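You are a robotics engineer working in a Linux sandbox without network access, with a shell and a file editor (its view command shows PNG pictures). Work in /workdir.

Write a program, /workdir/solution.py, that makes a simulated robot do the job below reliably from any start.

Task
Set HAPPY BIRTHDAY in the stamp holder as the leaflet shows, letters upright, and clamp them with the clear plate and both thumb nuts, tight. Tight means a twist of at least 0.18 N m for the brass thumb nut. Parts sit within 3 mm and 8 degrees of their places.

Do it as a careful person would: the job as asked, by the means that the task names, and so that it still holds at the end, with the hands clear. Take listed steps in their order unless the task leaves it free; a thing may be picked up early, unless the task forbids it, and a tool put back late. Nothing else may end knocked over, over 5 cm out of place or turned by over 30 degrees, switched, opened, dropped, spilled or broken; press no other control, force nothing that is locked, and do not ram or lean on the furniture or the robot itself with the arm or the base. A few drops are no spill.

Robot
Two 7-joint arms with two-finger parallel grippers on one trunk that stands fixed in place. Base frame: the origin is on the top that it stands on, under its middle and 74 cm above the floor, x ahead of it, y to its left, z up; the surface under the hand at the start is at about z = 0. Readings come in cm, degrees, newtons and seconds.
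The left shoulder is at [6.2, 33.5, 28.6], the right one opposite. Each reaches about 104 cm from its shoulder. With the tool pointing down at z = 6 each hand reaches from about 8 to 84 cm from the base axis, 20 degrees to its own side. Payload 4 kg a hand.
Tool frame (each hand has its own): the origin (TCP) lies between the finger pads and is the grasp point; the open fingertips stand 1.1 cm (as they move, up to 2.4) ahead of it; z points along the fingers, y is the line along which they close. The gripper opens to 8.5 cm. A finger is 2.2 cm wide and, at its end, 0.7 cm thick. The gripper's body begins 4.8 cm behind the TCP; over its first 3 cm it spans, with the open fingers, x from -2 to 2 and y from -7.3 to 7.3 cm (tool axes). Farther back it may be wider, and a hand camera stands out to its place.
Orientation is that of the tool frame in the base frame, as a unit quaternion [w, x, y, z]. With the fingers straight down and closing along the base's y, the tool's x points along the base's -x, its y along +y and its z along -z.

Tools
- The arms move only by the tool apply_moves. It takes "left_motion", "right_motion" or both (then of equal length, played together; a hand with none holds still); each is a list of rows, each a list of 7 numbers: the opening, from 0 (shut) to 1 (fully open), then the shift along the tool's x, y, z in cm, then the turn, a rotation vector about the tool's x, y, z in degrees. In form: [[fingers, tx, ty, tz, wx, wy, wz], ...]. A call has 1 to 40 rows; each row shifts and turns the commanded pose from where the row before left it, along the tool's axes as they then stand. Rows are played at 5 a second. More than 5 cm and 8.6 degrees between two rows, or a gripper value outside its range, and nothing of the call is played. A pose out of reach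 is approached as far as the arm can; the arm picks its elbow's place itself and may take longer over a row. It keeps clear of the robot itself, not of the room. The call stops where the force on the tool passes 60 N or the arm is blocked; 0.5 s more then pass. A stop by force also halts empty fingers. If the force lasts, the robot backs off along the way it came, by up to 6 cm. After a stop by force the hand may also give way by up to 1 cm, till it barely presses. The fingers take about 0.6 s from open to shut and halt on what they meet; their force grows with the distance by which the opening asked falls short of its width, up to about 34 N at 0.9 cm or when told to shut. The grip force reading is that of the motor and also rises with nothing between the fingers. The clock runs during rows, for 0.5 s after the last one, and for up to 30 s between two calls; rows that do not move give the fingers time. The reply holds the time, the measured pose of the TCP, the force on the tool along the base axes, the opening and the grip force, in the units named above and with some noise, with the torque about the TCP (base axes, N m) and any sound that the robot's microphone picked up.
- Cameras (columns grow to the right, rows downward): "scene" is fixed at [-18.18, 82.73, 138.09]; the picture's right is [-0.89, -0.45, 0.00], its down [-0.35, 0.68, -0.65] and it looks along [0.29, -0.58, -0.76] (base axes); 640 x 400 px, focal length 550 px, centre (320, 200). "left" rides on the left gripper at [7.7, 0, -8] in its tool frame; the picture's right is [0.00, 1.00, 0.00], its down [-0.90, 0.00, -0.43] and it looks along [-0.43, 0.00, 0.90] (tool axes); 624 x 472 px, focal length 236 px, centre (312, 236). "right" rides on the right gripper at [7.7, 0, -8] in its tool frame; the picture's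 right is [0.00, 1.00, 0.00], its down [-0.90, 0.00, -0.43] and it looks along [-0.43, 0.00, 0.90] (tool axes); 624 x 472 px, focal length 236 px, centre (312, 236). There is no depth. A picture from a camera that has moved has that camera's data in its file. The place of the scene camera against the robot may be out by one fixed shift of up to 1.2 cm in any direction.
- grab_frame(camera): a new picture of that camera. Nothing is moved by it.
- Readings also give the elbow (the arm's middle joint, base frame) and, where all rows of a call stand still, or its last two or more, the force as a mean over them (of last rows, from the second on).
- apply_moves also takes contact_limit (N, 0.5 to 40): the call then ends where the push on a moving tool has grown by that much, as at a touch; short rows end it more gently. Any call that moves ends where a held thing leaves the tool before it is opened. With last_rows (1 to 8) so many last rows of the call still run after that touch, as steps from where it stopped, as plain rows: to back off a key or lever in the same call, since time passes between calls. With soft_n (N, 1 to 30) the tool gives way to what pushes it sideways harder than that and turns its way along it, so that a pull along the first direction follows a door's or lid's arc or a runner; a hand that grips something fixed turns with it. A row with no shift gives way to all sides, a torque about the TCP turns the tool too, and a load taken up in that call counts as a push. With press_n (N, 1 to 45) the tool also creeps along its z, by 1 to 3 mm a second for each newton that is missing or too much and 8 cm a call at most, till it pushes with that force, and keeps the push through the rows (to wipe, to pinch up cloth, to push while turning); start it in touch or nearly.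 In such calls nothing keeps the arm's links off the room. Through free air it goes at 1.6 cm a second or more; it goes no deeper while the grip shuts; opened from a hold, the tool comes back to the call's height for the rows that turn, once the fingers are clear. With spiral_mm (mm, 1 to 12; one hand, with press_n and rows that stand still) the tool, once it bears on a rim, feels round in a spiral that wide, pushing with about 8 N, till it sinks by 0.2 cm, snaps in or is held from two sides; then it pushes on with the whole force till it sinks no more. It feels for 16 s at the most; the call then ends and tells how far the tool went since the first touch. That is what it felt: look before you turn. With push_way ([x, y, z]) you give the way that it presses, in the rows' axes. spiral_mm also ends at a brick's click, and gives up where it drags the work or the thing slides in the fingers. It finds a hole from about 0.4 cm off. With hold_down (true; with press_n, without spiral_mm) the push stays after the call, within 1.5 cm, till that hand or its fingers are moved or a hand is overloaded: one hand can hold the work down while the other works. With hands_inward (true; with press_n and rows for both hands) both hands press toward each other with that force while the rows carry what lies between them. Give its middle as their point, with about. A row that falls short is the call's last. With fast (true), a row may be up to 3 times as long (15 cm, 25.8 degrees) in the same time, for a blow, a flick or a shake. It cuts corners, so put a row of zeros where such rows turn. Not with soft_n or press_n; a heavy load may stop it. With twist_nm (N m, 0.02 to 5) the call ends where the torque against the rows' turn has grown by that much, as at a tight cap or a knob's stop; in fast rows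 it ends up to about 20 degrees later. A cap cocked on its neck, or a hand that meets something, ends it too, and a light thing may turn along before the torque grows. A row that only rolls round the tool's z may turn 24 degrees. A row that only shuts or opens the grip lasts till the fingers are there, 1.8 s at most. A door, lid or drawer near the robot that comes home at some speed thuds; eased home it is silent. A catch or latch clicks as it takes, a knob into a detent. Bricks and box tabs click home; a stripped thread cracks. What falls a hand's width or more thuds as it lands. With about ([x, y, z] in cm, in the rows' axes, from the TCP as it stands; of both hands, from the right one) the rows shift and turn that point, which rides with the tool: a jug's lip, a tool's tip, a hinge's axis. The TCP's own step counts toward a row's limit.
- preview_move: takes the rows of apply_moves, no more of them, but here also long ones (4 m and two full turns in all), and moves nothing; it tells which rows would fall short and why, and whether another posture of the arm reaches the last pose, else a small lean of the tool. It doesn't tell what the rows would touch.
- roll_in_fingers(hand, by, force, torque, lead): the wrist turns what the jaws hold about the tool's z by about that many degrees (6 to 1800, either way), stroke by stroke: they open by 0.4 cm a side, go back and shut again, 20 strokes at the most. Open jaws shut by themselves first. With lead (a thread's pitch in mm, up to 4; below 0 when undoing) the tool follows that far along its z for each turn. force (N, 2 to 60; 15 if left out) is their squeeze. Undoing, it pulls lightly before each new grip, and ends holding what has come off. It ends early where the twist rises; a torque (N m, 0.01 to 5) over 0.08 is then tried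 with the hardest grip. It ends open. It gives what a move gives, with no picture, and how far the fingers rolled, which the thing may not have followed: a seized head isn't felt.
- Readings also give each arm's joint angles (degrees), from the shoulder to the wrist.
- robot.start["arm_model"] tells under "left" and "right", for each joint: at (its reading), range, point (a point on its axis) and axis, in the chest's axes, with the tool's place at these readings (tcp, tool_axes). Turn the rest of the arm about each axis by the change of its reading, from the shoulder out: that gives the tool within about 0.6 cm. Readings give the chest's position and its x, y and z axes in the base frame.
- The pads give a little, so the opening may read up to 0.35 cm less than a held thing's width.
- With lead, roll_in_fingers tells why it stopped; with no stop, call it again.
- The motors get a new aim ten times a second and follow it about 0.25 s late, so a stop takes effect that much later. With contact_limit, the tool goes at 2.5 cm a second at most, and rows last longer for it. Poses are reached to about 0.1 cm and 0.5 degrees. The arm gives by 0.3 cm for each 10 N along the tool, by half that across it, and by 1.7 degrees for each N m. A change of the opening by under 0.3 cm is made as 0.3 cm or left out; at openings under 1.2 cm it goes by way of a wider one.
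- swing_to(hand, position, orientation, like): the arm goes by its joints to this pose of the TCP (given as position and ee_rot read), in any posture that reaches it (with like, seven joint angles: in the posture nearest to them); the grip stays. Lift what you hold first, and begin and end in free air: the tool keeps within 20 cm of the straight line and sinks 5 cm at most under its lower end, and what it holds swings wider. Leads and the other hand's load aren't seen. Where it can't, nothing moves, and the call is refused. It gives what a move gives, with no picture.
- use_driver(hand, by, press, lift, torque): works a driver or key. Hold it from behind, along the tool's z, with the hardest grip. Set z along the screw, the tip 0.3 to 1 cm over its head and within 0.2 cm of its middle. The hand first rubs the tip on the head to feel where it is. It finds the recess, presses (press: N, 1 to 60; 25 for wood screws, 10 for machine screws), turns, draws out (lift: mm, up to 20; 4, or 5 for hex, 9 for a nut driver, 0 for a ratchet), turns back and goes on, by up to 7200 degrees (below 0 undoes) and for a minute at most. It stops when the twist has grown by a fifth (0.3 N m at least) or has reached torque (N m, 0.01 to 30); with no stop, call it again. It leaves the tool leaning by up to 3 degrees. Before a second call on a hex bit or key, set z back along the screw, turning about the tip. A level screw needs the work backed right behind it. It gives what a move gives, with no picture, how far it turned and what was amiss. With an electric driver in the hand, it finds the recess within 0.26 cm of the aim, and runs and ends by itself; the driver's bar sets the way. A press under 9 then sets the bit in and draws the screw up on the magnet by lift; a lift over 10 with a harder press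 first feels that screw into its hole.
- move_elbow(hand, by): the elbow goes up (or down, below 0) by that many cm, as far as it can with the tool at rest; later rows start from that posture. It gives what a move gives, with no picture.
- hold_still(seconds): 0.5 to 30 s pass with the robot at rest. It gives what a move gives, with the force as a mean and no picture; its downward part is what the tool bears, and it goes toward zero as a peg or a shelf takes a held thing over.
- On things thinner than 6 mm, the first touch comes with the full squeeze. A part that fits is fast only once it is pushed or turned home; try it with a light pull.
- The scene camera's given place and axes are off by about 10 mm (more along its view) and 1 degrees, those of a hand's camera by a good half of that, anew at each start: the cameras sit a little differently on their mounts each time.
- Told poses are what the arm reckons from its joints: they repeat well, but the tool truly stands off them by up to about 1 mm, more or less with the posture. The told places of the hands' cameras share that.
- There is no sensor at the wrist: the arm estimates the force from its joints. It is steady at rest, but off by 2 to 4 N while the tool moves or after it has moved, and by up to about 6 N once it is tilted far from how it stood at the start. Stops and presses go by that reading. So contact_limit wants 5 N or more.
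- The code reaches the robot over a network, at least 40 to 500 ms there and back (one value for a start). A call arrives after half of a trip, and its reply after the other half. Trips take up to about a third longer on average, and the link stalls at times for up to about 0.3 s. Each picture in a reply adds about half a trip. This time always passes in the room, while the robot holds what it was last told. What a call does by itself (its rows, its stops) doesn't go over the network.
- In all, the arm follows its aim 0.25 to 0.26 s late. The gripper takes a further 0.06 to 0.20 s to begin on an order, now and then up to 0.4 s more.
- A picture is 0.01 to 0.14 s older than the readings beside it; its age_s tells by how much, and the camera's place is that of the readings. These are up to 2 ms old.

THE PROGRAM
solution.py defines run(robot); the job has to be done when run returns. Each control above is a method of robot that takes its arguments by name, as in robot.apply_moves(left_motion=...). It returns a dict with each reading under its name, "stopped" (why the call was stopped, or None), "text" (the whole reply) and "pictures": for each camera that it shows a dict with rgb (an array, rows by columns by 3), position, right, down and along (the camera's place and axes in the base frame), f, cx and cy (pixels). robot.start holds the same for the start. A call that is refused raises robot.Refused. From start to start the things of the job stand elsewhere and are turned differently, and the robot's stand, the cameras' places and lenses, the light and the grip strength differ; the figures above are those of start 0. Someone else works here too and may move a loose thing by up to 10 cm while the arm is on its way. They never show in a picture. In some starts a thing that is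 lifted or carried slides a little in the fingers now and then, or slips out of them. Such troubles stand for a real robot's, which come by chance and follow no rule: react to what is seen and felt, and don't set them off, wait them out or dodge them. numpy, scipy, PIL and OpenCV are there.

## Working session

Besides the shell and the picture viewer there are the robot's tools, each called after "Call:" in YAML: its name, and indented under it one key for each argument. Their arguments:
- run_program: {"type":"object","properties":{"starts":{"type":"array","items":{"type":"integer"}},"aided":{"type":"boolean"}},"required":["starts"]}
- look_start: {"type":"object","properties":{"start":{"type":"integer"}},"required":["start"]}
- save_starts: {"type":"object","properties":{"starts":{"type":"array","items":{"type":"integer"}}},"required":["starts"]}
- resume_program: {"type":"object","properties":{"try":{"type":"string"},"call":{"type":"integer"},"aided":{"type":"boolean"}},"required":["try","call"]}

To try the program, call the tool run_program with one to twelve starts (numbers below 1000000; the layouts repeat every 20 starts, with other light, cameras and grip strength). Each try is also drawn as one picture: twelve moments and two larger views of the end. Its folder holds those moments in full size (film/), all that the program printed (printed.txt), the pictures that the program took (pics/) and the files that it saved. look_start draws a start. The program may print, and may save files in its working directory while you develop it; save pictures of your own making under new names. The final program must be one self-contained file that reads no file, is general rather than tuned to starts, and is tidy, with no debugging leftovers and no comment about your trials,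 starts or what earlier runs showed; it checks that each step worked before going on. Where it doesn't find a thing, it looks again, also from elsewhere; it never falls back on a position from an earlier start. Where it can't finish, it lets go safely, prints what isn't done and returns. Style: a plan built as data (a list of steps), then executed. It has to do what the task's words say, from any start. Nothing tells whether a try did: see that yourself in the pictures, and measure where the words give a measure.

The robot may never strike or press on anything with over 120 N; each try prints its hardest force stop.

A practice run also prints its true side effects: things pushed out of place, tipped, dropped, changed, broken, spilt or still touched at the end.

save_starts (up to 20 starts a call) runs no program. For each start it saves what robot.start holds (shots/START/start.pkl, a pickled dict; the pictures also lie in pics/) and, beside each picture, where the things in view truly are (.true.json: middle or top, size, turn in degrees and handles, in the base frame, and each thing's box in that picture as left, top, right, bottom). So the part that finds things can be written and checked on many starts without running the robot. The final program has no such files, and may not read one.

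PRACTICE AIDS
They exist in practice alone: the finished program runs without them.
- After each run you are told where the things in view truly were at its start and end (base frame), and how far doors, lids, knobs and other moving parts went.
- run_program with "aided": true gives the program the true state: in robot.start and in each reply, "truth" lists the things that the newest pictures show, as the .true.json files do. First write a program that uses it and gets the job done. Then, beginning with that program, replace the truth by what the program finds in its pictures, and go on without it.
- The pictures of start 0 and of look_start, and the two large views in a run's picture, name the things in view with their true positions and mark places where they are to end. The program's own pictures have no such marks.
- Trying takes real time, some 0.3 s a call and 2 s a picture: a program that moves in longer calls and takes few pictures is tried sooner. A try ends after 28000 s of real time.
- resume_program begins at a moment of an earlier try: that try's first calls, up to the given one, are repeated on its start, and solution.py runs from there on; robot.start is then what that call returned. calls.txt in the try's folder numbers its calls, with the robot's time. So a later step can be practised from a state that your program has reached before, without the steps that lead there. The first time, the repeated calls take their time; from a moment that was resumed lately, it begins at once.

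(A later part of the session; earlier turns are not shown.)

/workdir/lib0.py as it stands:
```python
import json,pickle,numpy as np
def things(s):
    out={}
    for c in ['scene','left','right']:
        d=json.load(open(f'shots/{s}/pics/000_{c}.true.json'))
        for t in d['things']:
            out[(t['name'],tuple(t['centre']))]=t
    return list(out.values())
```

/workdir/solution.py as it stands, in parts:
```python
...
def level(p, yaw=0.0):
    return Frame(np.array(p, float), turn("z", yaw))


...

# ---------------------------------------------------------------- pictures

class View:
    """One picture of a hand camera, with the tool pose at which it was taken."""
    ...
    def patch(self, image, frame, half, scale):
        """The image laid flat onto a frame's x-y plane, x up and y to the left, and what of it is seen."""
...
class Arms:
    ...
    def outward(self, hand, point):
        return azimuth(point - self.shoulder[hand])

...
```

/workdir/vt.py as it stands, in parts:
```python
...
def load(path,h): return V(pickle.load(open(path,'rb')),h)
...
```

View /tmp/a.png

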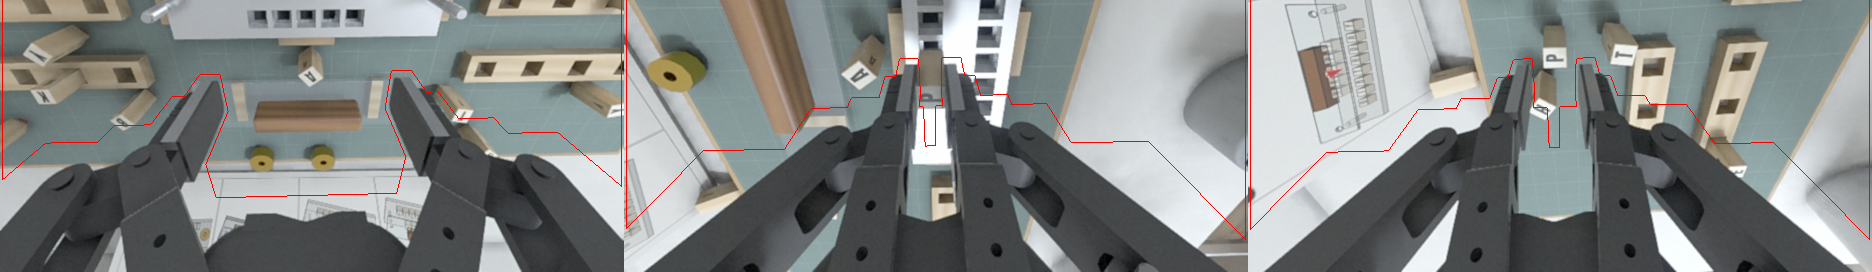

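Call:
run_program:
  starts: [1,6,13,17]
  aided: true

```text
start 1: the program ran to its end; ended at 46 s after 45 calls; force stops 0; side effects: none; picture: runs/009_start1/film.png
truly, at the start (base frame, cm): letter h peg middle [36.1, 14.2, 3.5], turned -75.0 degrees; letter a peg middle [45.8, -23.5, 2.5], turned 2.0 degrees; letter p peg middle [31.8, 6.9, 3.5], turned 161.0 degrees; letter p peg middle [26.9, -52.7, 0.8], turned 137.0 degrees; letter y peg middle [23.0, 28.7, 3.5], turned -149.0 degrees; letter b peg middle [33.6, -26.7, 3.5], turned -155.0 degrees; letter i peg middle [41.0, 21.7, 3.5], turned -174.0 degrees; letter r peg middle [40.3, -10.3, 3.5], turned 45.0 degrees; letter t peg middle [24.2, 6.4, 3.5], turned 162.0 degrees; letter h peg middle [26.5, -42.6, 3.5], turned -166.0 degrees; letter d peg middle [34.5, 19.0, 3.5], turned -131.0 degrees; letter a peg middle [41.6, -2.9, 3.5], turned -57.0 degrees; letter y peg middle [37.8, -25.6, 3.5], turned -159.0 degrees; clamp plate middle [33.5, -7.0, 4.0], turned -90.0 degrees; brass thumb nut middle [41.6, 14.7, 2.4], turned 108.0 degrees; brass thumb nut middle [41.6, -17.3, 2.4], turned -64.0 degrees
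truly, at the end (base frame, cm): letter h peg middle [36.1, 14.2, 3.5], turned -75.0 degrees; letter a peg middle [45.8, -23.5, 2.5], turned 2.0 degrees; letter p peg middle [31.8, 6.9, 3.5], turned 161.0 degrees; letter p peg middle [26.9, -52.7, 0.8], turned 137.0 degrees; letter y peg middle [23.0, 28.7, 3.5], turned -149.0 degrees; letter b peg middle [33.6, -26.7, 3.5], turned -155.0 degrees; letter i peg middle [41.0, 21.7, 3.5], turned -174.0 degrees; letter r peg middle [40.3, -10.3, 3.5], turned 45.0 degrees; letter t peg middle [24.2, 6.4, 3.5], turned 162.0 degrees; letter h peg middle [26.5, -42.6, 3.5], turned -166.0 degrees; letter d peg middle [34.5, 19.0, 3.5], turned -131.0 degrees; letter a peg middle [41.6, -2.9, 3.5], turned -57.0 degrees; letter y peg middle [37.8, -25.6, 3.5], turned -159.0 degrees; clamp plate middle [33.5, -7.0, 4.0], turned -90.0 degrees; brass thumb nut middle [41.6, 14.7, 2.4], turned 108.0 degrees; brass thumb nut middle [41.6, -17.3, 2.4], turned -64.0 degrees
n 0.00 [ 85  43  43  81 -32  85  -4]
left [19.6 -9.2 14. ] 31 True err [-0.07  0.   -0.03] [ 0.   0.2 -0.2] dt 2.1 strain 0.00 [113  44  67 103 -45  65 -61]
left [23.2 -9.7 12.7] -90 True err [ 0.01 -0.04  0.02] [-0.2  0.2  0.1] dt 2.9 strain 0.00 [62 32 -9 99  6 50 16]
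CAL left [0.5  0.44 0.3 ] [ 0.53 -0.01  0.78] [21.939 -7.037  3.199] 0.19 0.96 0.9s
left [33.9 -3.  16.7] -90 True err [0.02 0.06 0.02] [-0.  -0.3 -0.2] dt 2.2 strain 0.00 [45 28 -9 97  5 55 34]
left [33.9  6.  16.7] -90 True err [-0.01  0.08  0.04] [ 0.  -0.2  0. ] dt 1.4 strain 0.00 [ 36  21 -10 110   4  50  42]
left [33.9 15.  16.7] -90 True err [-0.04  0.03  0.02] [ 0.  -0.2  0. ] dt 1.4 strain 0.00 [ 25  15  -9 119   3  46  54]
left [33.8 24.  16.7] -90 True err [-0.01  0.01 -0.03] [ 0.  -0.2  0. ] dt 1.4 strain 0.00 [ 12  10  -6 126   1  44  71]
left [33.8 33.  16.7] -90 True err [-0.04  0.02  0.03] [0.2 0.  0. ] dt 1.5 strain 0.00 [ -1   8   0 128   0  44  90]
left [34.8 33.  27.2] -90 True err [-0.03 -0.07  0.03] [-0.   0.1  0.1] dt 1.4 strain 0.00 [ -1   0   0 114   0  66  90]
right [19.7 -5.1 15. ] -41 True err [-0.05  0.06  0.04] [-0.  0.  0.] dt 2.2 strain 0.00 [  52   15  -14  124    5   42 -111]
right [19.4 -8.2 14. ] 24 True err [0.02 0.   0.05] [ 0.1 -0.2 -0. ] dt 2.1 strain 0.92 [  75    7   -7  144   52   25 -105]
right [21.8 -5.1 17. ] 94 True err [0.05 0.09 0.  ] [-0.1 -0.2  0.4] dt 3.3 strain 0.00 [ 36  31 -45 106  27  72   0]
right [24.7 -8.1 14. ] 159 True err [0.01 0.03 0.04] [ 0.2  0.3 -0.2] dt 2.1 strain 0.00 [  0  49 -87 124  55  67  44]
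right [22.9 -5.  12.7] 90 True err [ 0.01 -0.05  0.02] [-0.2  0.2  0.2] dt 2.1 strain 0.00 [ 32  23 -34 122  19  40  11]
CAL right [0.22 0.72 1.04] [0.29 0.77 0.36] [22.013 -7.049  3.168] 0.18 0.95 0.7s
right [ 34.  -11.   16.7] 90 True err [ 0.05 -0.05  0.  ] [0.  0.  0.2] dt 2.1 strain 0.00 [ 11  21 -35 114  16  50  36]
right [ 34.1 -20.   16.7] 90 True err [ 0.01 -0.05  0.01] [-0.   0.1  0.1] dt 1.4 strain 0.00 [ -5  15 -35 122  12  46  52]
right [ 34.1 -29.   16.7] 90 True err [-0.08  0.02 -0.01] [-0.   0.1  0.1] dt 1.4 strain 0.00 [-20  11 -33 126   9  45  72]
right [ 34.1 -38.   16.7] 90 True err [-0.02 -0.02 -0.04] [-0.   0.1  0.1] dt 1.4 strain 0.00 [-34  11 -28 126   7  45  92]
right [ 34.1 -47.   16.7] 90 True err [-0.03 -0.02 -0.1 ] [-0.   0.2  0.2] dt 1.6 strain 0.10 [-46  14 -23 122   8  46 108]
right [ 35.1 -47.   27.2] 90 True err [-0.05  0.04  0.03] [-0.  -0.2 -0.3] dt 1.4 strain 0.08 [-48   6 -23 108   2  67 114]

start 6: the program ran to its end; ended at 49 s after 47 calls; force stops 0; side effects: pressed on wallx- with the arm or base; picture: runs/009_start6/film.png
truly, at the start (base frame, cm): letter h peg middle [33.1, 0.6, 3.5], turned -44.0 degrees; letter a peg middle [47.3, -22.5, 3.5], turned 16.0 degrees; letter p peg middle [45.2, 14.6, 3.5], turned 29.0 degrees; letter p peg middle [29.5, -33.0, 3.5], turned -30.0 degrees; letter y peg middle [31.5, 34.4, 2.3], turned -169.0 degrees; letter b peg middle [27.5, -18.6, 3.7], turned -90.0 degrees; letter i peg middle [25.6, 36.5, 3.5], turned 87.0 degrees; letter r peg middle [32.9, 8.8, 3.5], turned -94.0 degrees; letter t peg middle [44.8, 1.8, 3.5], turned 120.0 degrees; letter h peg middle [48.5, -10.5, 3.5], turned 57.0 degrees; letter d peg middle [37.6, 33.4, 3.5], turned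 -19.0 degrees; letter a peg middle [46.2, 23.9, 3.5], turned 163.0 degrees; letter y peg middle [43.6, -8.0, 3.5], turned -16.0 degrees; clamp plate middle [38.5, 3.0, 4.0], turned -90.0 degrees; brass thumb nut middle [43.5, 18.5, 2.4], turned 94.0 degrees; brass thumb nut middle [38.6, -17.2, 2.4], turned -179.0 degrees
truly, at the end (base frame, cm): letter h peg middle [33.1, 0.6, 3.5], turned -44.0 degrees; letter p peg middle [45.2, 14.6, 3.5], turned 29.0 degrees; letter p peg middle [29.5, -33.0, 3.5], turned -30.0 degrees; letter y peg middle [31.5, 34.4, 2.3], turned -169.0 degrees; letter b peg middle [27.5, -18.6, 3.7], turned -90.0 degrees; letter i peg middle [25.6, 36.5, 3.5], turned 87.0 degrees; letter r peg middle [32.9, 8.8, 3.5], turned -94.0 degrees; letter t peg middle [44.8, 1.8, 3.5], turned 120.0 degrees; letter h peg middle [48.5, -10.5, 3.5], turned 57.0 degrees; letter d peg middle [37.6, 33.4, 3.5], turned -19.0 degrees; letter a peg middle [46.2, 23.9, 3.5], turned 163.0 degrees; letter y peg middle [43.6, -8.0, 3.5], turned -16.0 degrees; clamp plate middle [38.5, 3.0, 4.0], turned -90.0 degrees; brass thumb nut middle [43.5, 18.5, 2.4], turned 94.0 degrees; stamp holder middle [27.0, 3.0, 4.6], turned -90.0 degrees; stamp setting board middle [33.0, 3.0, 1.4], turned -90.0 degrees
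t 3.2 strain 0.00 [ 41  26 -19 114  12  43  22]
CAL left [-0.73 -0.17 -0.25] [-0.36  0.1   0.14] [27.009  3.039  3.22 ] -0.05 0.96 0.7s
left [39.   7.  16.7] -90 True err [-0.01 -0.04 -0.08] [ 0.2 -0.2 -0. ] dt 2.4 strain 0.00 [ 24  26 -20 103  10  53  42]
left [39.  16.  16.7] -90 True err [ 0.01  0.01 -0.05] [ 0.2 -0.1  0.1] dt 1.8 strain 0.00 [ 12  20 -20 112   9  49  54]
left [39.  25.  16.7] -90 True err [ 0.03  0.   -0.08] [ 0.2 -0.1  0.1] dt 1.9 strain 0.00 [ -2  16 -18 118   7  47  69]
left [39.  34.  16.7] -90 True err [0.07 0.03 0.02] [-0.4  0.1 -0.2] dt 1.8 strain 0.00 [-15  15 -16 119   6  47  86]
left [39.  43.  16.7] -90 True err [ 0.04 -0.04 -0.  ] [ 0.  -0.1  0.1] dt 1.9 strain 0.00 [-27  17 -12 117   5  47 102]
left [40.  43.  27.2] -90 True err [ 0.   -0.05 -0.01] [-0.1  0.2 -0. ] dt 1.8 strain 0.00 [-28   9 -13 103   2  68 104]
right [24.7  5.  15. ] -40 False err [ 2.1  -3.63  1.52] [-12.3   0.3   0.5] dt 2.8 strain 0.00 [  22   86 -120  106   76  117  175]
right [24.5  1.9 14. ] 25 False err [ 2.31 -0.63  2.55] [-76.7  22.1   0.5] dt 1.4 strain 0.17 [  21   85 -120  107   76  117  175]
right [26.9  4.9 17. ] 95 False err [-0.19 -3.69 -0.46] [-146.7  -17.9    0.5] dt 1.5 strain 0.00 [  22   85 -120  107   76  117  175]
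right [29.8  2.  14. ] 160 False err [-3.24 -0.81  2.56] [-2.113e+02  1.000e-01  5.000e-01] dt 1.4 strain 0.00 [  22   85 -120  107   76  117  176]
right [28.   5.  12.7] 90 False err [-1.5  -3.86  3.76] [-1.414e+02  1.000e-01  5.000e-01] dt 1.4 strain 0.00 [  22   85 -120  107   76  117  175]
CAL right [-0.11  0.05 -0.17] [-0.5  -0.76 -0.52] [27.175  3.374  3.133] 0.46 0.98 0.6s
right [39.2 -0.5 16.6] 90 False err [-12.78   1.65  -0.15] [-1.41e+02  1.00e-01  1.00e+00] dt 2.1 strain 0.00 [  22   85 -120  108   76  117  175]
right [39.3 -9.5 16.6] 90 False err [-12.94  10.56  -0.16] [-1.41e+02  1.00e-01  1.00e+00] dt 1.4 strain 0.00 [  22   85 -120  108   76  117  175]
right [ 39.4 -18.5  16.6] 90 False err [-13.07  19.52  -0.15] [-140.6   -0.4    1. ] dt 1.4 strain 0.00 [  22   85 -120  108   76  117  175]
right [ 39.4 -27.5  16.6] 90 False err [-13.14  28.38  -0.16] [-139.9   -0.4    1. ] dt 1.4 strain 0.00 [  22   85 -120  108   76  117  176]
right [ 39.5 -36.5  16.6] 90 False err [-13.35  37.24  -0.17] [-139.9   -0.3    1. ] dt 1.4 strain 0.00 [  22   85 -120  108   76  117  175]
right [ 40.5 -36.5  27.1] 90 False err [-14.35  37.06 -10.68] [-139.4   -0.3    1.5] dt 1.0 strain 0.00 [  21   85 -120  109   76  117  175]

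start 13: the program ran to its end; ended at 37 s after 47 calls; force stops 0; side effects: none; picture: runs/009_start13/film.png
truly, at the start (base frame, cm): letter h peg middle [33.7, 18.2, 3.5], turned 18.0 degrees; letter a peg middle [24.2, -32.0, 3.5], turned -170.0 degrees; letter p peg middle [22.5, 20.0, 3.7], turned -90.0 degrees; letter p peg middle [34.1, -27.6, 3.5], turned 64.0 degrees; letter y peg middle [30.0, 42.7, 3.5], turned 15.0 degrees; letter b peg middle [41.6, -2.5, 3.5], turned -123.0 degrees; letter i peg middle [22.2, 37.2, 3.5], turned 170.0 degrees; letter r peg middle [41.9, -12.1, 3.5], turned 174.0 degrees; letter t peg middle [26.0, 18.5, 3.5], turned 2.0 degrees; letter h peg middle [37.8, -23.3, 3.5], turned -121.0 degrees; letter d peg middle [35.5, 39.9, 3.5], turned -154.0 degrees; letter a peg middle [39.7, 24.8, 3.5], turned 110.0 degrees; letter y peg middle [22.5, -14.0, 3.7], turned -90.0 degrees; clamp plate middle [33.5, 3.0, 4.0], turned -90.0 degrees; brass thumb nut middle [41.7, 9.0, 2.4], turned -115.0 degrees; brass thumb nut middle [40.4, 2.5, 2.4], turned 172.0 degrees
truly, at the end (base frame, cm): letter h peg middle [33.7, 18.2, 3.5], turned 18.0 degrees; letter a peg middle [24.2, -32.0, 3.5], turned -170.0 degrees; letter p peg middle [22.5, 20.0, 3.7], turned -90.0 degrees; letter p peg middle [34.1, -27.6, 3.5], turned 64.0 degrees; letter y peg middle [30.0, 42.7, 3.5], turned 15.0 degrees; letter i peg middle [22.2, 37.2, 3.5], turned 170.0 degrees; letter r peg middle [41.9, -12.1, 3.5], turned 174.0 degrees; letter t peg middle [26.0, 18.5, 3.5], turned 2.0 degrees; letter h peg middle [37.8, -23.3, 3.5], turned -121.0 degrees; letter d peg middle [35.5, 39.9, 3.5], turned -154.0 degrees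; letter a peg middle [39.7, 24.8, 3.5], turned 110.0 degrees; letter y peg middle [22.5, -14.0, 3.7], turned -90.0 degrees; clamp plate middle [33.5, 3.0, 4.0], turned -90.0 degrees; brass thumb nut middle [41.7, 9.0, 2.4], turned -115.0 degrees; brass thumb nut middle [40.4, 2.5, 2.4], turned 172.0 degrees; stamp holder middle [22.0, 3.0, 4.6], turned -90.0 degrees
.04 -0.04] [-0.2  0.2 -0.1] dt 2.7 strain 0.00 [ 44  24 -23 117  14  42  14]
CAL left [ 0.02 -0.45  0.3 ] [-0.58  0.24 -0.45] [22.032  3.016  3.219] -0.01 0.95 0.8s
left [34.   7.  16.7] -90 True err [ 0.05  0.02 -0.05] [-0.2 -0.  -0.2] dt 1.9 strain 0.00 [ 25  22 -23 110  11  50  37]
left [34.  16.  16.7] -90 True err [-0.02 -0.03 -0.04] [-0.2  0.1 -0.1] dt 1.3 strain 0.00 [ 12  16 -23 119   8  47  50]
left [34.  25.  16.7] -90 True err [-0.08 -0.   -0.05] [ 0.3 -0.2 -0. ] dt 1.4 strain 0.00 [ -2  11 -20 125   5  45  68]
left [34.  34.  16.7] -90 True err [-0.11  0.02 -0.07] [0.2 0.  0. ] dt 1.2 strain 0.00 [-16   9 -15 127   3  44  88]
left [34.  43.  16.7] -90 True err [-0.02  0.03 -0.02] [0.2 0.  0. ] dt 1.4 strain 0.00 [-28  11 -10 124   3  45 107]
left [35.  43.  27.2] -90 True err [0.01 0.01 0.02] [0.2 0.1 0.1] dt 1.3 strain 0.00 [-28   3 -10 110   1  67 108]
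right [19.5  4.7 15. ] -34 False err [ 1.54 -2.01  0.88] [-7.5  0.1 -0. ] dt 2.7 strain 0.00 [  29   86 -121  109   75  118  175]
right [19.6  1.6 14. ] 31 False err [1.38 1.   1.91] [-72.   21.6   0.3] dt 0.8 strain 0.21 [  30   86 -120  110   75  118  175]
right [21.7  4.9 17. ] 101 False err [-0.76 -2.3  -1.11] [-141.5  -18.4    0.3] dt 0.9 strain 0.00 [  30   86 -120  110   75  117  176]
right [24.9  2.3 14. ] 166 False err [-4.13  0.22  1.78] [-206.5   -0.4    0.3] dt 0.8 strain 0.00 [  30   86 -120  110   75  117  175]
right [23.   5.  12.7] 90 False err [-2.33 -2.5   3.05] [-1.301e+02 -1.000e-01  7.000e-01] dt 0.8 strain 0.00 [  30   86 -121  110   75  117  176]
CAL right [-0.16 -0.13  0.39] [ 0.75 -0.06  0.06] [22.381  2.774  3.307] 0.27 0.95 0.7s
right [34.4 -1.2 16.8] 90 False err [-13.68   3.58  -1.03] [-1.301e+02 -1.000e-01  7.000e-01] dt 1.5 strain 0.00 [  30   86 -121  110   75  117  175]
right [ 34.4 -10.2  16.8] 90 False err [-13.84  12.48  -1.04] [-129.6   -0.5    1. ] dt 0.9 strain 0.00 [  30   86 -120  111   75  117  175]
right [ 34.5 -19.2  16.8] 90 False err [-13.92  21.34  -1.05] [-129.1   -0.5    1. ] dt 0.9 strain 0.00 [  30   86 -120  111   75  117  176]
right [ 34.5 -28.2  16.8] 90 False err [-13.97  30.22  -1.04] [-129.1   -0.5    1. ] dt 0.8 strain 0.00 [  30   86 -121  111   75  117  175]
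right [ 34.6 -37.2  16.8] 90 False err [-14.04  39.03  -1.04] [-128.5   -0.5    1. ] dt 0.9 strain 0.00 [  29   86 -121  112   74  117  176]
right [ 35.6 -37.2  27.3] 90 False err [-15.06  38.81 -11.54] [-128.5   -0.5    1. ] dt 0.8 strain 0.00 [  29   86 -121  112   74  117  175]

start 17: the program ran to its end; ended at 39 s after 47 calls; force stops 0; side effects: none; picture: runs/009_start17/film.png
truly, at the start (base frame, cm): letter h peg middle [43.0, 13.1, 3.5], turned 29.0 degrees; letter a peg middle [37.8, -45.1, 3.5], turned 53.0 degrees; letter p peg middle [38.2, -6.4, 3.5], turned 111.0 degrees; letter p peg middle [52.7, -35.9, 3.5], turned -46.0 degrees; letter y peg middle [30.9, 31.0, 3.5], turned -176.0 degrees; letter b peg middle [49.1, -14.9, 3.5], turned 139.0 degrees; letter i peg middle [34.2, 28.2, 3.5], turned 169.0 degrees; letter r peg middle [48.7, -19.9, 3.5], turned 81.0 degrees; letter t peg middle [50.7, -5.1, 3.5], turned 168.0 degrees; letter h peg middle [47.5, -39.6, 3.5], turned -86.0 degrees; letter d peg middle [47.7, 21.9, 3.5], turned 73.0 degrees; letter a peg middle [51.6, 14.2, 3.5], turned -90.0 degrees; letter y peg middle [44.8, -26.3, 3.5], turned -4.0 degrees; clamp plate middle [43.5, -7.0, 4.0], turned -90.0 degrees; brass thumb nut middle [45.7, 8.2, 2.4], turned 93.0 degrees; brass thumb nut middle [50.0, 0.7, 2.4], turned -113.0 degrees
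truly, at the end (base frame, cm): letter h peg middle [43.0, 13.1, 3.5], turned 29.0 degrees; letter p peg middle [38.2, -6.4, 3.5], turned 111.0 degrees; letter y peg middle [30.9, 31.0, 3.5], turned -176.0 degrees; letter i peg middle [34.2, 28.2, 3.5], turned 169.0 degrees; letter t peg middle [50.7, -5.1, 3.5], turned 168.0 degrees; letter d peg middle [47.7, 21.9, 3.5], turned 73.0 degrees; letter a peg middle [51.6, 14.2, 3.5], turned -90.0 degrees; letter y peg middle [44.8, -26.3, 3.5], turned -4.0 degrees; clamp plate middle [43.5, -7.0, 4.0], turned -90.0 degrees; brass thumb nut middle [45.7, 8.2, 2.4], turned 93.0 degrees; brass thumb nut middle [50.0, 0.7, 2.4], turned -113.0 degrees; stamp holder middle [32.0, -7.0, 4.6], turned -90.0 degrees; stamp setting board middle [38.0, -7.0, 1.4], turned -90.0 degrees; letter k peg middle [39.5, -28.6, 3.7], turned -90.0 degrees; letter e peg middle [32.5, 19.2, 3.7], turned -90.0 degrees; letter stamp leaflet middle [66.6, -3.0, 13.3], turned -90.0 degrees
0.02] [ 0.1 -0.2 -0. ] dt 2.8 strain 0.00 [ 46  37 -17  91  12  53  22]
CAL left [-0.27  0.13  0.14] [ 0.09  0.39 -0.17] [32.038 -7.001  3.259] 0.15 0.96 0.9s
left [44.  -3.  16.8] -90 True err [ 0.03  0.03 -0.07] [ 0.2 -0.2 -0.1] dt 2.3 strain 0.00 [ 33  37 -17  82  12  62  37]
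left [44.   6.  16.8] -90 True err [0.04 0.05 0.  ] [ 0.2 -0.2 -0.1] dt 1.4 strain 0.00 [ 23  31 -18  94  11  57  45]
left [44.  15.  16.8] -90 True err [ 0.03  0.05 -0.03] [ 0.2 -0.1 -0.1] dt 1.5 strain 0.00 [ 12  26 -19 103  10  53  55]
left [44.  24.  16.8] -90 True err [ 0.   -0.02  0.04] [ 0.2 -0.2 -0. ] dt 1.4 strain 0.00 [ -1  22 -18 109   9  50  68]
left [43.9 33.  16.8] -90 True err [ 0.08 -0.    0.03] [ 0.   0.  -0.2] dt 1.4 strain 0.00 [-13  21 -17 110   8  50  82]
left [44.9 33.  27.3] -90 True err [ 0.01 -0.09  0.  ] [0.  0.2 0. ] dt 1.4 strain 0.00 [-14  14 -18  97   5  69  85]
right [30.3 -4.5 15. ] -55 False err [ 0.   -0.63  0.3 ] [-1.8  0.1 -0.1] dt 1.9 strain 0.00 [  10   87 -122  113   74  117  175]
right [29.3 -7.5 14. ] 10 False err [0.96 2.22 1.26] [-66.1  21.6   0.3] dt 1.0 strain 0.23 [  11   87 -121  113   74  118  175]
right [32.4 -5.1 17. ] 80 False err [-2.1  -0.13 -1.73] [-136.2  -18.3    0.3] dt 1.0 strain 0.00 [  11   87 -121  113   74  118  175]
right [34.5 -8.7 14. ] 145 False err [-4.33  3.48  1.28] [-200.6   -0.4    0.3] dt 1.0 strain 0.00 [  11   87 -121  113   74  117  176]
right [33.  -5.  12.8] 90 False err [-2.96 -0.27  2.52] [-145.3   -0.4    0.3] dt 1.0 strain 0.00 [  11   87 -121  114   74  117  176]
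CAL right [ 0.01 -0.41  0.19] [0.39 0.17 0.16] [31.455 -6.673  3.262] -0.73 0.97 0.7s
right [ 43.4 -10.8  16.8] 90 False err [-13.47   5.53  -1.51] [-145.2   -0.4    0.3] dt 1.6 strain 0.00 [  11   87 -121  114   74  117  175]
right [ 43.3 -19.8  16.8] 90 False err [-13.38  14.41  -1.53] [-144.9   -0.4    0.7] dt 1.1 strain 0.00 [  11   87 -121  114   74  117  175]
right [ 43.2 -28.8  16.8] 90 False err [-13.42  23.37  -1.59] [-144.9   -0.4    0.7] dt 1.0 strain 0.00 [  11   87 -121  114   74  117  175]
right [ 43.1 -37.8  16.8] 90 False err [-13.32  32.25  -1.58] [-144.4   -0.4    0.7] dt 1.0 strain 0.00 [  11   87 -121  115   73  117  176]
right [ 42.9 -46.8  16.8] 90 False err [-13.27  41.07  -1.56] [-1.439e+02 -1.000e-01  1.100e+00] dt 1.0 strain 0.00 [  10   87 -122  115   73  117  176]
right [ 43.9 -46.8  27.3] 90 False err [-14.31  40.99 -12.07] [-1.439e+02 -1.000e-01  1.100e+00] dt 0.8 strain 0.00 [  10   87 -122  116   73  117  176]
```

```bash
cd /workdir
head -2 runs/009_start6/printed.txt; for d in runs/009*; do echo $d $(stat -c %y $d/solution.py $d/views.pkl | cut -c12-19); done
cat > wall.py <<'E'
from solution import *
import pickle
from lib0 import things
ims=[]
for s in (0,1,5,19):
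    st=pickle.load(open(f'shots/{s}/start.pkl','rb')); pl=[t for t in things(s) if 'plate' in t['name']][0]['centre']
    v=View('right',st['pictures']['right'],8.5); c=np.array([pl[0]-11.5,pl[1],0])
    im,_=v.patch(v.rgb,level(c+[35,-45,0]),(35,40),5); im=np.ascontiguousarray(im.astype(np.uint8))
    for k in range(10,81,10): cv2.line(im,((k-5)*5,0),((k-5)*5,8),(255,0,0)); cv2.putText(im,str(-k),((k-5)*5-10,20),0,.4,(255,0,0))
    for k in range(10,70,10): cv2.line(im,(0,(70-k)*5),(8,(70-k)*5),(255,0,0)); cv2.putText(im,str(k),(10,(70-k)*5+3),0,.4,(255,0,0))
    ims.append(im)
cv2.imwrite('/tmp/a.png',np.hstack(ims)[...,::-1])
for s in range(20):
    st=pickle.load(open(f'shots/{s}/start.pkl','rb')); print(s,np.round(st['left_joint angles']).astype(int),np.round(st['right_joint angles']).astype(int),st['right_elbow'])
E
python3 wall.py
```

```text
right [ 38. -40.  28.] -90 False err [ 7.2  11.23  1.18] [-57.6   0.6   1.7] dt 2.2 strain 0.00 [-44  41 -91  94  42  88 162]
left [35.  2. 26.] -150 True err [-0.02 -0.02 -0.03] [0. 0. 0.] dt 1.6 strain 0.00 [ 52  18   7  94  -2  68 106]
runs/009_start1 14:27:10 14:28:06
runs/009_start13 14:27:09 14:27:57
runs/009_start17 14:27:09 14:28:01
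runs/009_start6 14:27:10 14:28:08
0 [ 27  40 -15  52   9  88 141] [  38   22   61   96  -20   74 -154] [19.18, -23.59, 67.42]
1 [ 36  33 -12  52   6  96 134] [   4   23   42   83  -15   80 -141] [22.61, -32.49, 67.3]
2 [  6  19 -31  79  10  84 143] [-11  17 -46  85  12  83 145] [17.53, -35.89, 69.0]
3 [-15  32 -51  85  25  75 142] [ -3  19 -40  84  13  81 142] [19.6, -34.3, 68.4]
4 [ 18  23 -21  75   8  83 141] [-25  31 -59  89  27  76 143] [24.71, -42.7, 65.0]
5 [-32  42 -75  82  41  86 138] [ -3  20 -40  89  13  76 142] [19.9, -34.52, 68.3]
6 [ 24  11 -17  87   3  82 139] [-26  32 -64  85  28  81 142] [24.9, -43.3, 64.71]
7 [ 25  14 -19  89   5  78 136] [-36  32 -76  82  31  89 142] [22.9, -46.5, 64.7]
8 [  3  24 -37  91  15  70 138] [-25  33 -63  88  30  78 140] [25.9, -43.4, 64.22]
9 [ 24  24 -17  66   7  90 140] [116 -31  70 101  29  91 132] [16.1, -51.8, 64.91]
10 [ -3  18 -37  89  11  77 145] [-37  36 -80  87  35  86 137] [24.5, -48.39, 63.1]
11 [ 24  24 -17  66   7  90 141] [111 -32  65 102  29  93 132] [14.7, -53.2, 64.5]
12 [ -6  18 -40  88  11  78 145] [-19  31 -55  85  26  77 142] [25.89, -40.81, 64.82]
13 [ -1  13 -29  84   6  85 152] [-26  32 -66  82  29  84 141] [25.3, -43.6, 64.48]
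14 [ 19  22 -21  74   8  85 141] [-40  35 -82  87  35  88 139] [23.4, -49.01, 63.39]
15 [ 23  37 -18  56  10  88 143] [  -2   28   38   83  -17   75 -139] [26.08, -34.41, 65.59]
16 [ 14  24 -28  81  11  78 138] [-34  33 -61  85  29  79 151] [24.22, -46.5, 64.09]
17 [ 23  25 -19  66   8  91 139] [-48  39 -90  94  39  87 136] [22.7, -53.02, 61.58]
18 [  7  19 -30  80  10  84 143] [-39  38 -82  90  38  85 135] [25.28, -49.71, 62.1]
19 [ 32  48 -21  41  15  93 135] [  12   19   45   93  -14   74 -144] [20.01, -30.7, 68.2]
```

View /tmp/a.png

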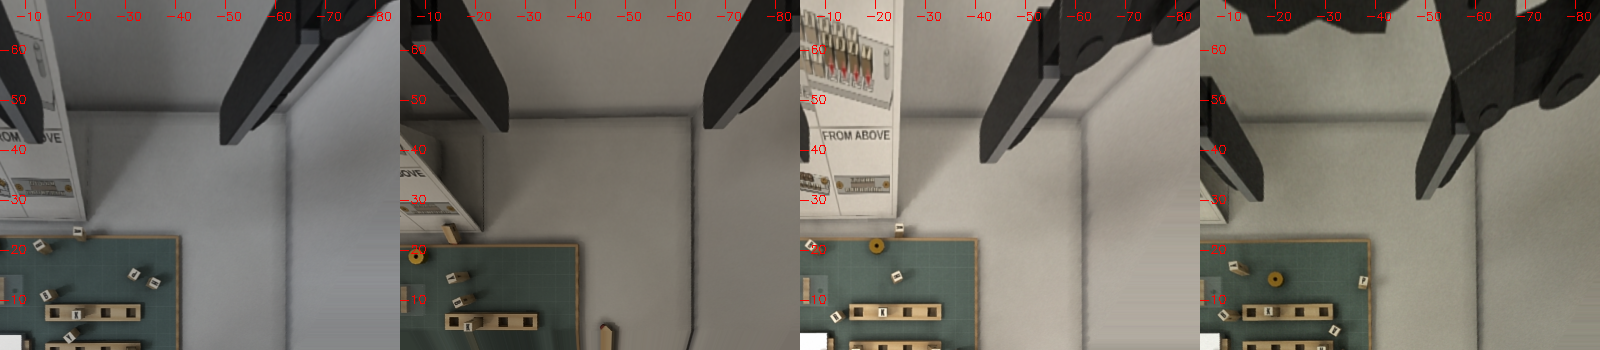

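```bash
cd /workdir && ls && wc -l src/*.py && cat src/a_geom.py
```

```text
cal004.npy
cal1.py
dev_collect.py
explore_base.py
lib0.py
meas.py
mont.py
pics
runs
shots
solution.py
src
start0
vt.py
wall.py
  218 src/a_geom.py
  168 src/b_view.py
   95 src/c_holder.py
  119 src/e_arm.py
  600 total
"""Set HAPPY BIRTHDAY in the stamp holder and clamp it with the clear plate and both thumb nuts.

Lengths are in cm and angles in degrees. Places are in the base frame unless said otherwise.
The holder's own frame has x toward the tops of the letters and y toward the start of the lines.
"""
import itertools
from dataclasses import dataclass, field, replace

import cv2
import numpy as np
from scipy.ndimage import map_coordinates
from scipy.spatial.transform import Rotation

# ---------------------------------------------------------------- the parts

LINES = (("HAPPY", 1.9), ("BIRTHDAY", -1.9))       # text and its x in the holder
SLOT_PITCH, SLOT_WIDTH, SLOT_DEPTH = 2.0, 1.6, 1.55
HOLDER_SIZE = (7.2, 22.4, 1.7)
HOLDER_TOP = 3.2
STUD_Y, STUD_HEIGHT, STUD_RADIUS = 9.8, 4.4, 0.4
BOARD_HEIGHT = 1.5
PEG_SIZE = (1.5, 1.5, 4.0)
PLATE_SIZE = (5.8, 22.4, 0.45)
PLATE_HOLE = 0.5
HANDLE_SIZE = (1.8, 10.0, 2.85)
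NUT_RADIUS, NUT_BORE, NUT_HEIGHT = 1.39, 0.39, 1.7
LEAFLET_FOOT, LEAFLET_LEAN = 24.0, 26.0            # the leaflet leans back from behind the board

# Wooden fittings of the board as (centre, size) in the holder's frame, z = 0 at the holder's top.
FITTINGS = (
    [((x, s * 23.9, -0.9), (3.0, 17.0, 1.6)) for x in (0.5, 7.5) for s in (1, -1)]
    + [((s * 4.2, 0.0, -1.25), (1.0, 5.0, 0.9)) for s in (1, -1)]
    + [((0.0, s * 11.8, -1.25), (5.0, 1.0, 0.9)) for s in (1, -1)]
    + [((11.5, s * 6.9, -1.3), (5.0, 1.2, 0.8)) for s in (1, -1)])
BOARD = ((6.0, 0.0, -2.45), (32.0, 80.0, 1.5))

# ---------------------------------------------------------------- the robot

HANDS = ("left", "right")
SIDE = {"left": 1, "right": -1}
FULL_GAP = 8.5
UPPER_ARM, FOREARM, WRIST_TO_TCP = 42.1, 31.4, 30.95
CAMERA_PLACE = np.array([7.7, 0.0, -8.0])
CAMERA_AXES = np.array([[0, 1, 0], [-0.9029, 0, -0.4299], [-0.4299, 0, 0.9029]]).T
UP = np.array([0.0, 0.0, 1.0])


class Trouble(Exception):
    """A step did not work out; the hand is safe and the step may be tried again."""


# ---------------------------------------------------------------- geometry

def unit(v):
    return v / np.maximum(np.linalg.norm(v, axis=-1, keepdims=True), 1e-9)


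def wrap(angle):
    return (angle + 180.0) % 360.0 - 180.0


def azimuth(v):
    return float(np.degrees(np.arctan2(v[1], v[0])))


def angle_between(a, b):
    return float(np.degrees(np.arccos(np.clip(unit(a) @ unit(b), -1, 1))))


def turn(axis, angle):
    return Rotation.from_euler(axis, angle, degrees=True).as_matrix()


def spin(vector):
    return cv2.Rodrigues(np.radians(np.asarray(vector, float)))[0]


@dataclass(frozen=True, eq=False)
class Frame:
    """A rigid pose: origin p and axes R."""
    p: np.ndarray
    R: np.ndarray = field(default_factory=lambda: np.eye(3))

    def __matmul__(self, other):
        return Frame(self.out(other.p), self.R @ other.R)

    def out(self, points):
        return np.asarray(points, float) @ self.R.T + self.p

    def into(self, points):
        return (np.asarray(points, float) - self.p) @ self.R

    def inverse(self):
        return Frame(-self.R.T @ self.p, self.R.T)

    def shifted(self, shift):
        return Frame(self.p + shift, self.R)

    def nudged(self, x):
        """The frame moved by x[:3] and turned by x[3:6], both in its own axes."""
        return Frame(self.out(x[:3]), self.R @ spin(x[3:6]))

    @property
    def yaw(self):
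        return azimuth(self.R[:, 0])

    @property
    def tilt(self):
        return angle_between(self.R[:, 2], UP)


def level(p, yaw=0.0):
    return Frame(np.array(p, float), turn("z", yaw))


CAMERA_MOUNT = Frame(CAMERA_PLACE, Rotation.from_matrix(CAMERA_AXES).as_matrix())
FINGERS_DOWN = np.diag([1.0, -1.0, -1.0])
CORNERS = np.array(list(itertools.product((-1, 1), repeat=3)), float)


@dataclass(frozen=True, eq=False)
class Box:
    frame: Frame
    half: np.ndarray

    @staticmethod
    def at(frame, centre, size):
        return Box(Frame(frame.out(centre), frame.R), np.array(size, float) / 2)

    def corners(self, grow=0.0):
        return self.frame.out(CORNERS * (self.half + grow))

    def distance(self, points):
        """Distance from the box to each point, negative inside."""
        d = np.abs(self.frame.into(points)) - self.half
        return np.linalg.norm(np.maximum(d, 0), axis=-1) + np.minimum(d.max(-1), 0)

    def hides(self, eye, points, grow=0.0):
        """Whether the box stands between the eye and each point."""
        start = self.frame.into(eye)
        step = self.frame.into(points) - start
        step = np.where(np.abs(step) < 1e-9, 1e-9, step)
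        a, b = (-self.half - grow - start) / step, (self.half + grow - start) / step
        enter, leave = np.minimum(a, b).max(-1), np.maximum(a, b).min(-1)
        return (enter < leave) & (enter < 0.99) & (leave > 0)

    def skin(self, spacing):
        """Points all over the surface."""
        axes = [np.linspace(-h, h, int(np.ceil(2 * h / spacing)) + 1) for h in self.half]
        grid = np.stack(np.meshgrid(*axes), -1).reshape(-1, 3)
        return self.frame.out(grid[(np.abs(grid) >= self.half - 1e-6).any(1)])


@dataclass(frozen=True, eq=False)
class Aim:
    """A tool pose. yaw is where the camera stands out to, counted on through whole turns;
    lean tips the hand toward the camera's side; roll tips the line along which the fingers close."""
    p: np.ndarray
    yaw: float
    lean: float = 0.0
    roll: float = 0.0

    @staticmethod
    def of(frame, near_yaw):
        yaw, roll, lean = Rotation.from_matrix(frame.R @ FINGERS_DOWN).as_euler("ZXY", degrees=True)
        return Aim(frame.p, near_yaw + wrap(yaw - near_yaw), lean, roll)

    @property
    def frame(self):
        R = Rotation.from_euler("ZXY", [self.yaw, self.roll, self.lean], degrees=True).as_matrix()
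        return Frame(np.array(self.p, float), R @ FINGERS_DOWN)

    def toward(self, other, share):
        return Aim(*(a + (b - a) * share for a, b in zip(
            (np.asarray(self.p, float), self.yaw, self.lean, self.roll),
            (np.asarray(other.p, float), other.yaw, other.lean, other.roll))))

    def shifted(self, shift):
        return replace(self, p=np.asarray(self.p, float) + shift)

    def raised(self, height):
        return self.shifted(height * UP)

    def at_height(self, z):
        return self.raised(z - self.p[2])


def fingertip(gap):
    """How far the fingertips stand ahead of the TCP: they swing forward as they shut."""
    return 1.1 + np.sqrt(5.75 ** 2 - (3.7 - (8.54 - gap) / 2) ** 2) - 4.4


def finger_boxes(gap):
    """The fingers and their links, in the tool frame."""
    tip, inner = fingertip(gap), gap / 2
    spans = [(1.1, inner, inner + 0.8, tip - 1.6, tip),
             (1.1, inner, inner + 1.3, tip - 3.8, tip - 1.6),
             (1.4, inner, inner + 2.3, tip - 4.7, tip - 3.4),
             (1.9, max(inner - 1.0, 0.3), inner + 3.3, tip - 6.2, tip - 4.5),
             (2.0, 0.0, max(inner + 3.2, 6.2), -9.0, tip - 6.2)]
    origin = Frame(np.zeros(3))
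    return [Box.at(origin, (0, s * (y0 + y1) / 2, (z0 + z1) / 2), (2 * x, y1 - y0, z1 - z0))
            for x, y0, y1, z0, z1 in spans for s in (1, -1)]


def hand_points(gap):
    """Points on the whole hand in the tool frame, and the room that each wants around it."""
    origin = Frame(np.zeros(3))
    bulk = [Box.at(origin, (0, 0, -11.0), (7.6, 8.4, 6.4)),       # palm
            Box.at(origin, (0, 0, -24.0), (9.0, 9.0, 20.0)),      # wrist
            Box.at(origin, (7.3, 0, -10.0), (7.0, 5.0, 6.4)),     # camera
            Box.at(origin, (5.5, 0, -17.5), (7.0, 9.4, 6.0))]     # hood on the wrist
    fingers = finger_boxes(gap)
    groups = ([(box.skin(0.4), 0.0) for box in fingers[:4]] + [(box.skin(0.8), 0.2) for box in fingers[4:]]
              + [(box.skin(1.4), 0.5) for box in bulk])
    return (np.concatenate([points for points, _ in groups]),
            np.concatenate([np.full(len(points), room) for points, room in groups]))
```

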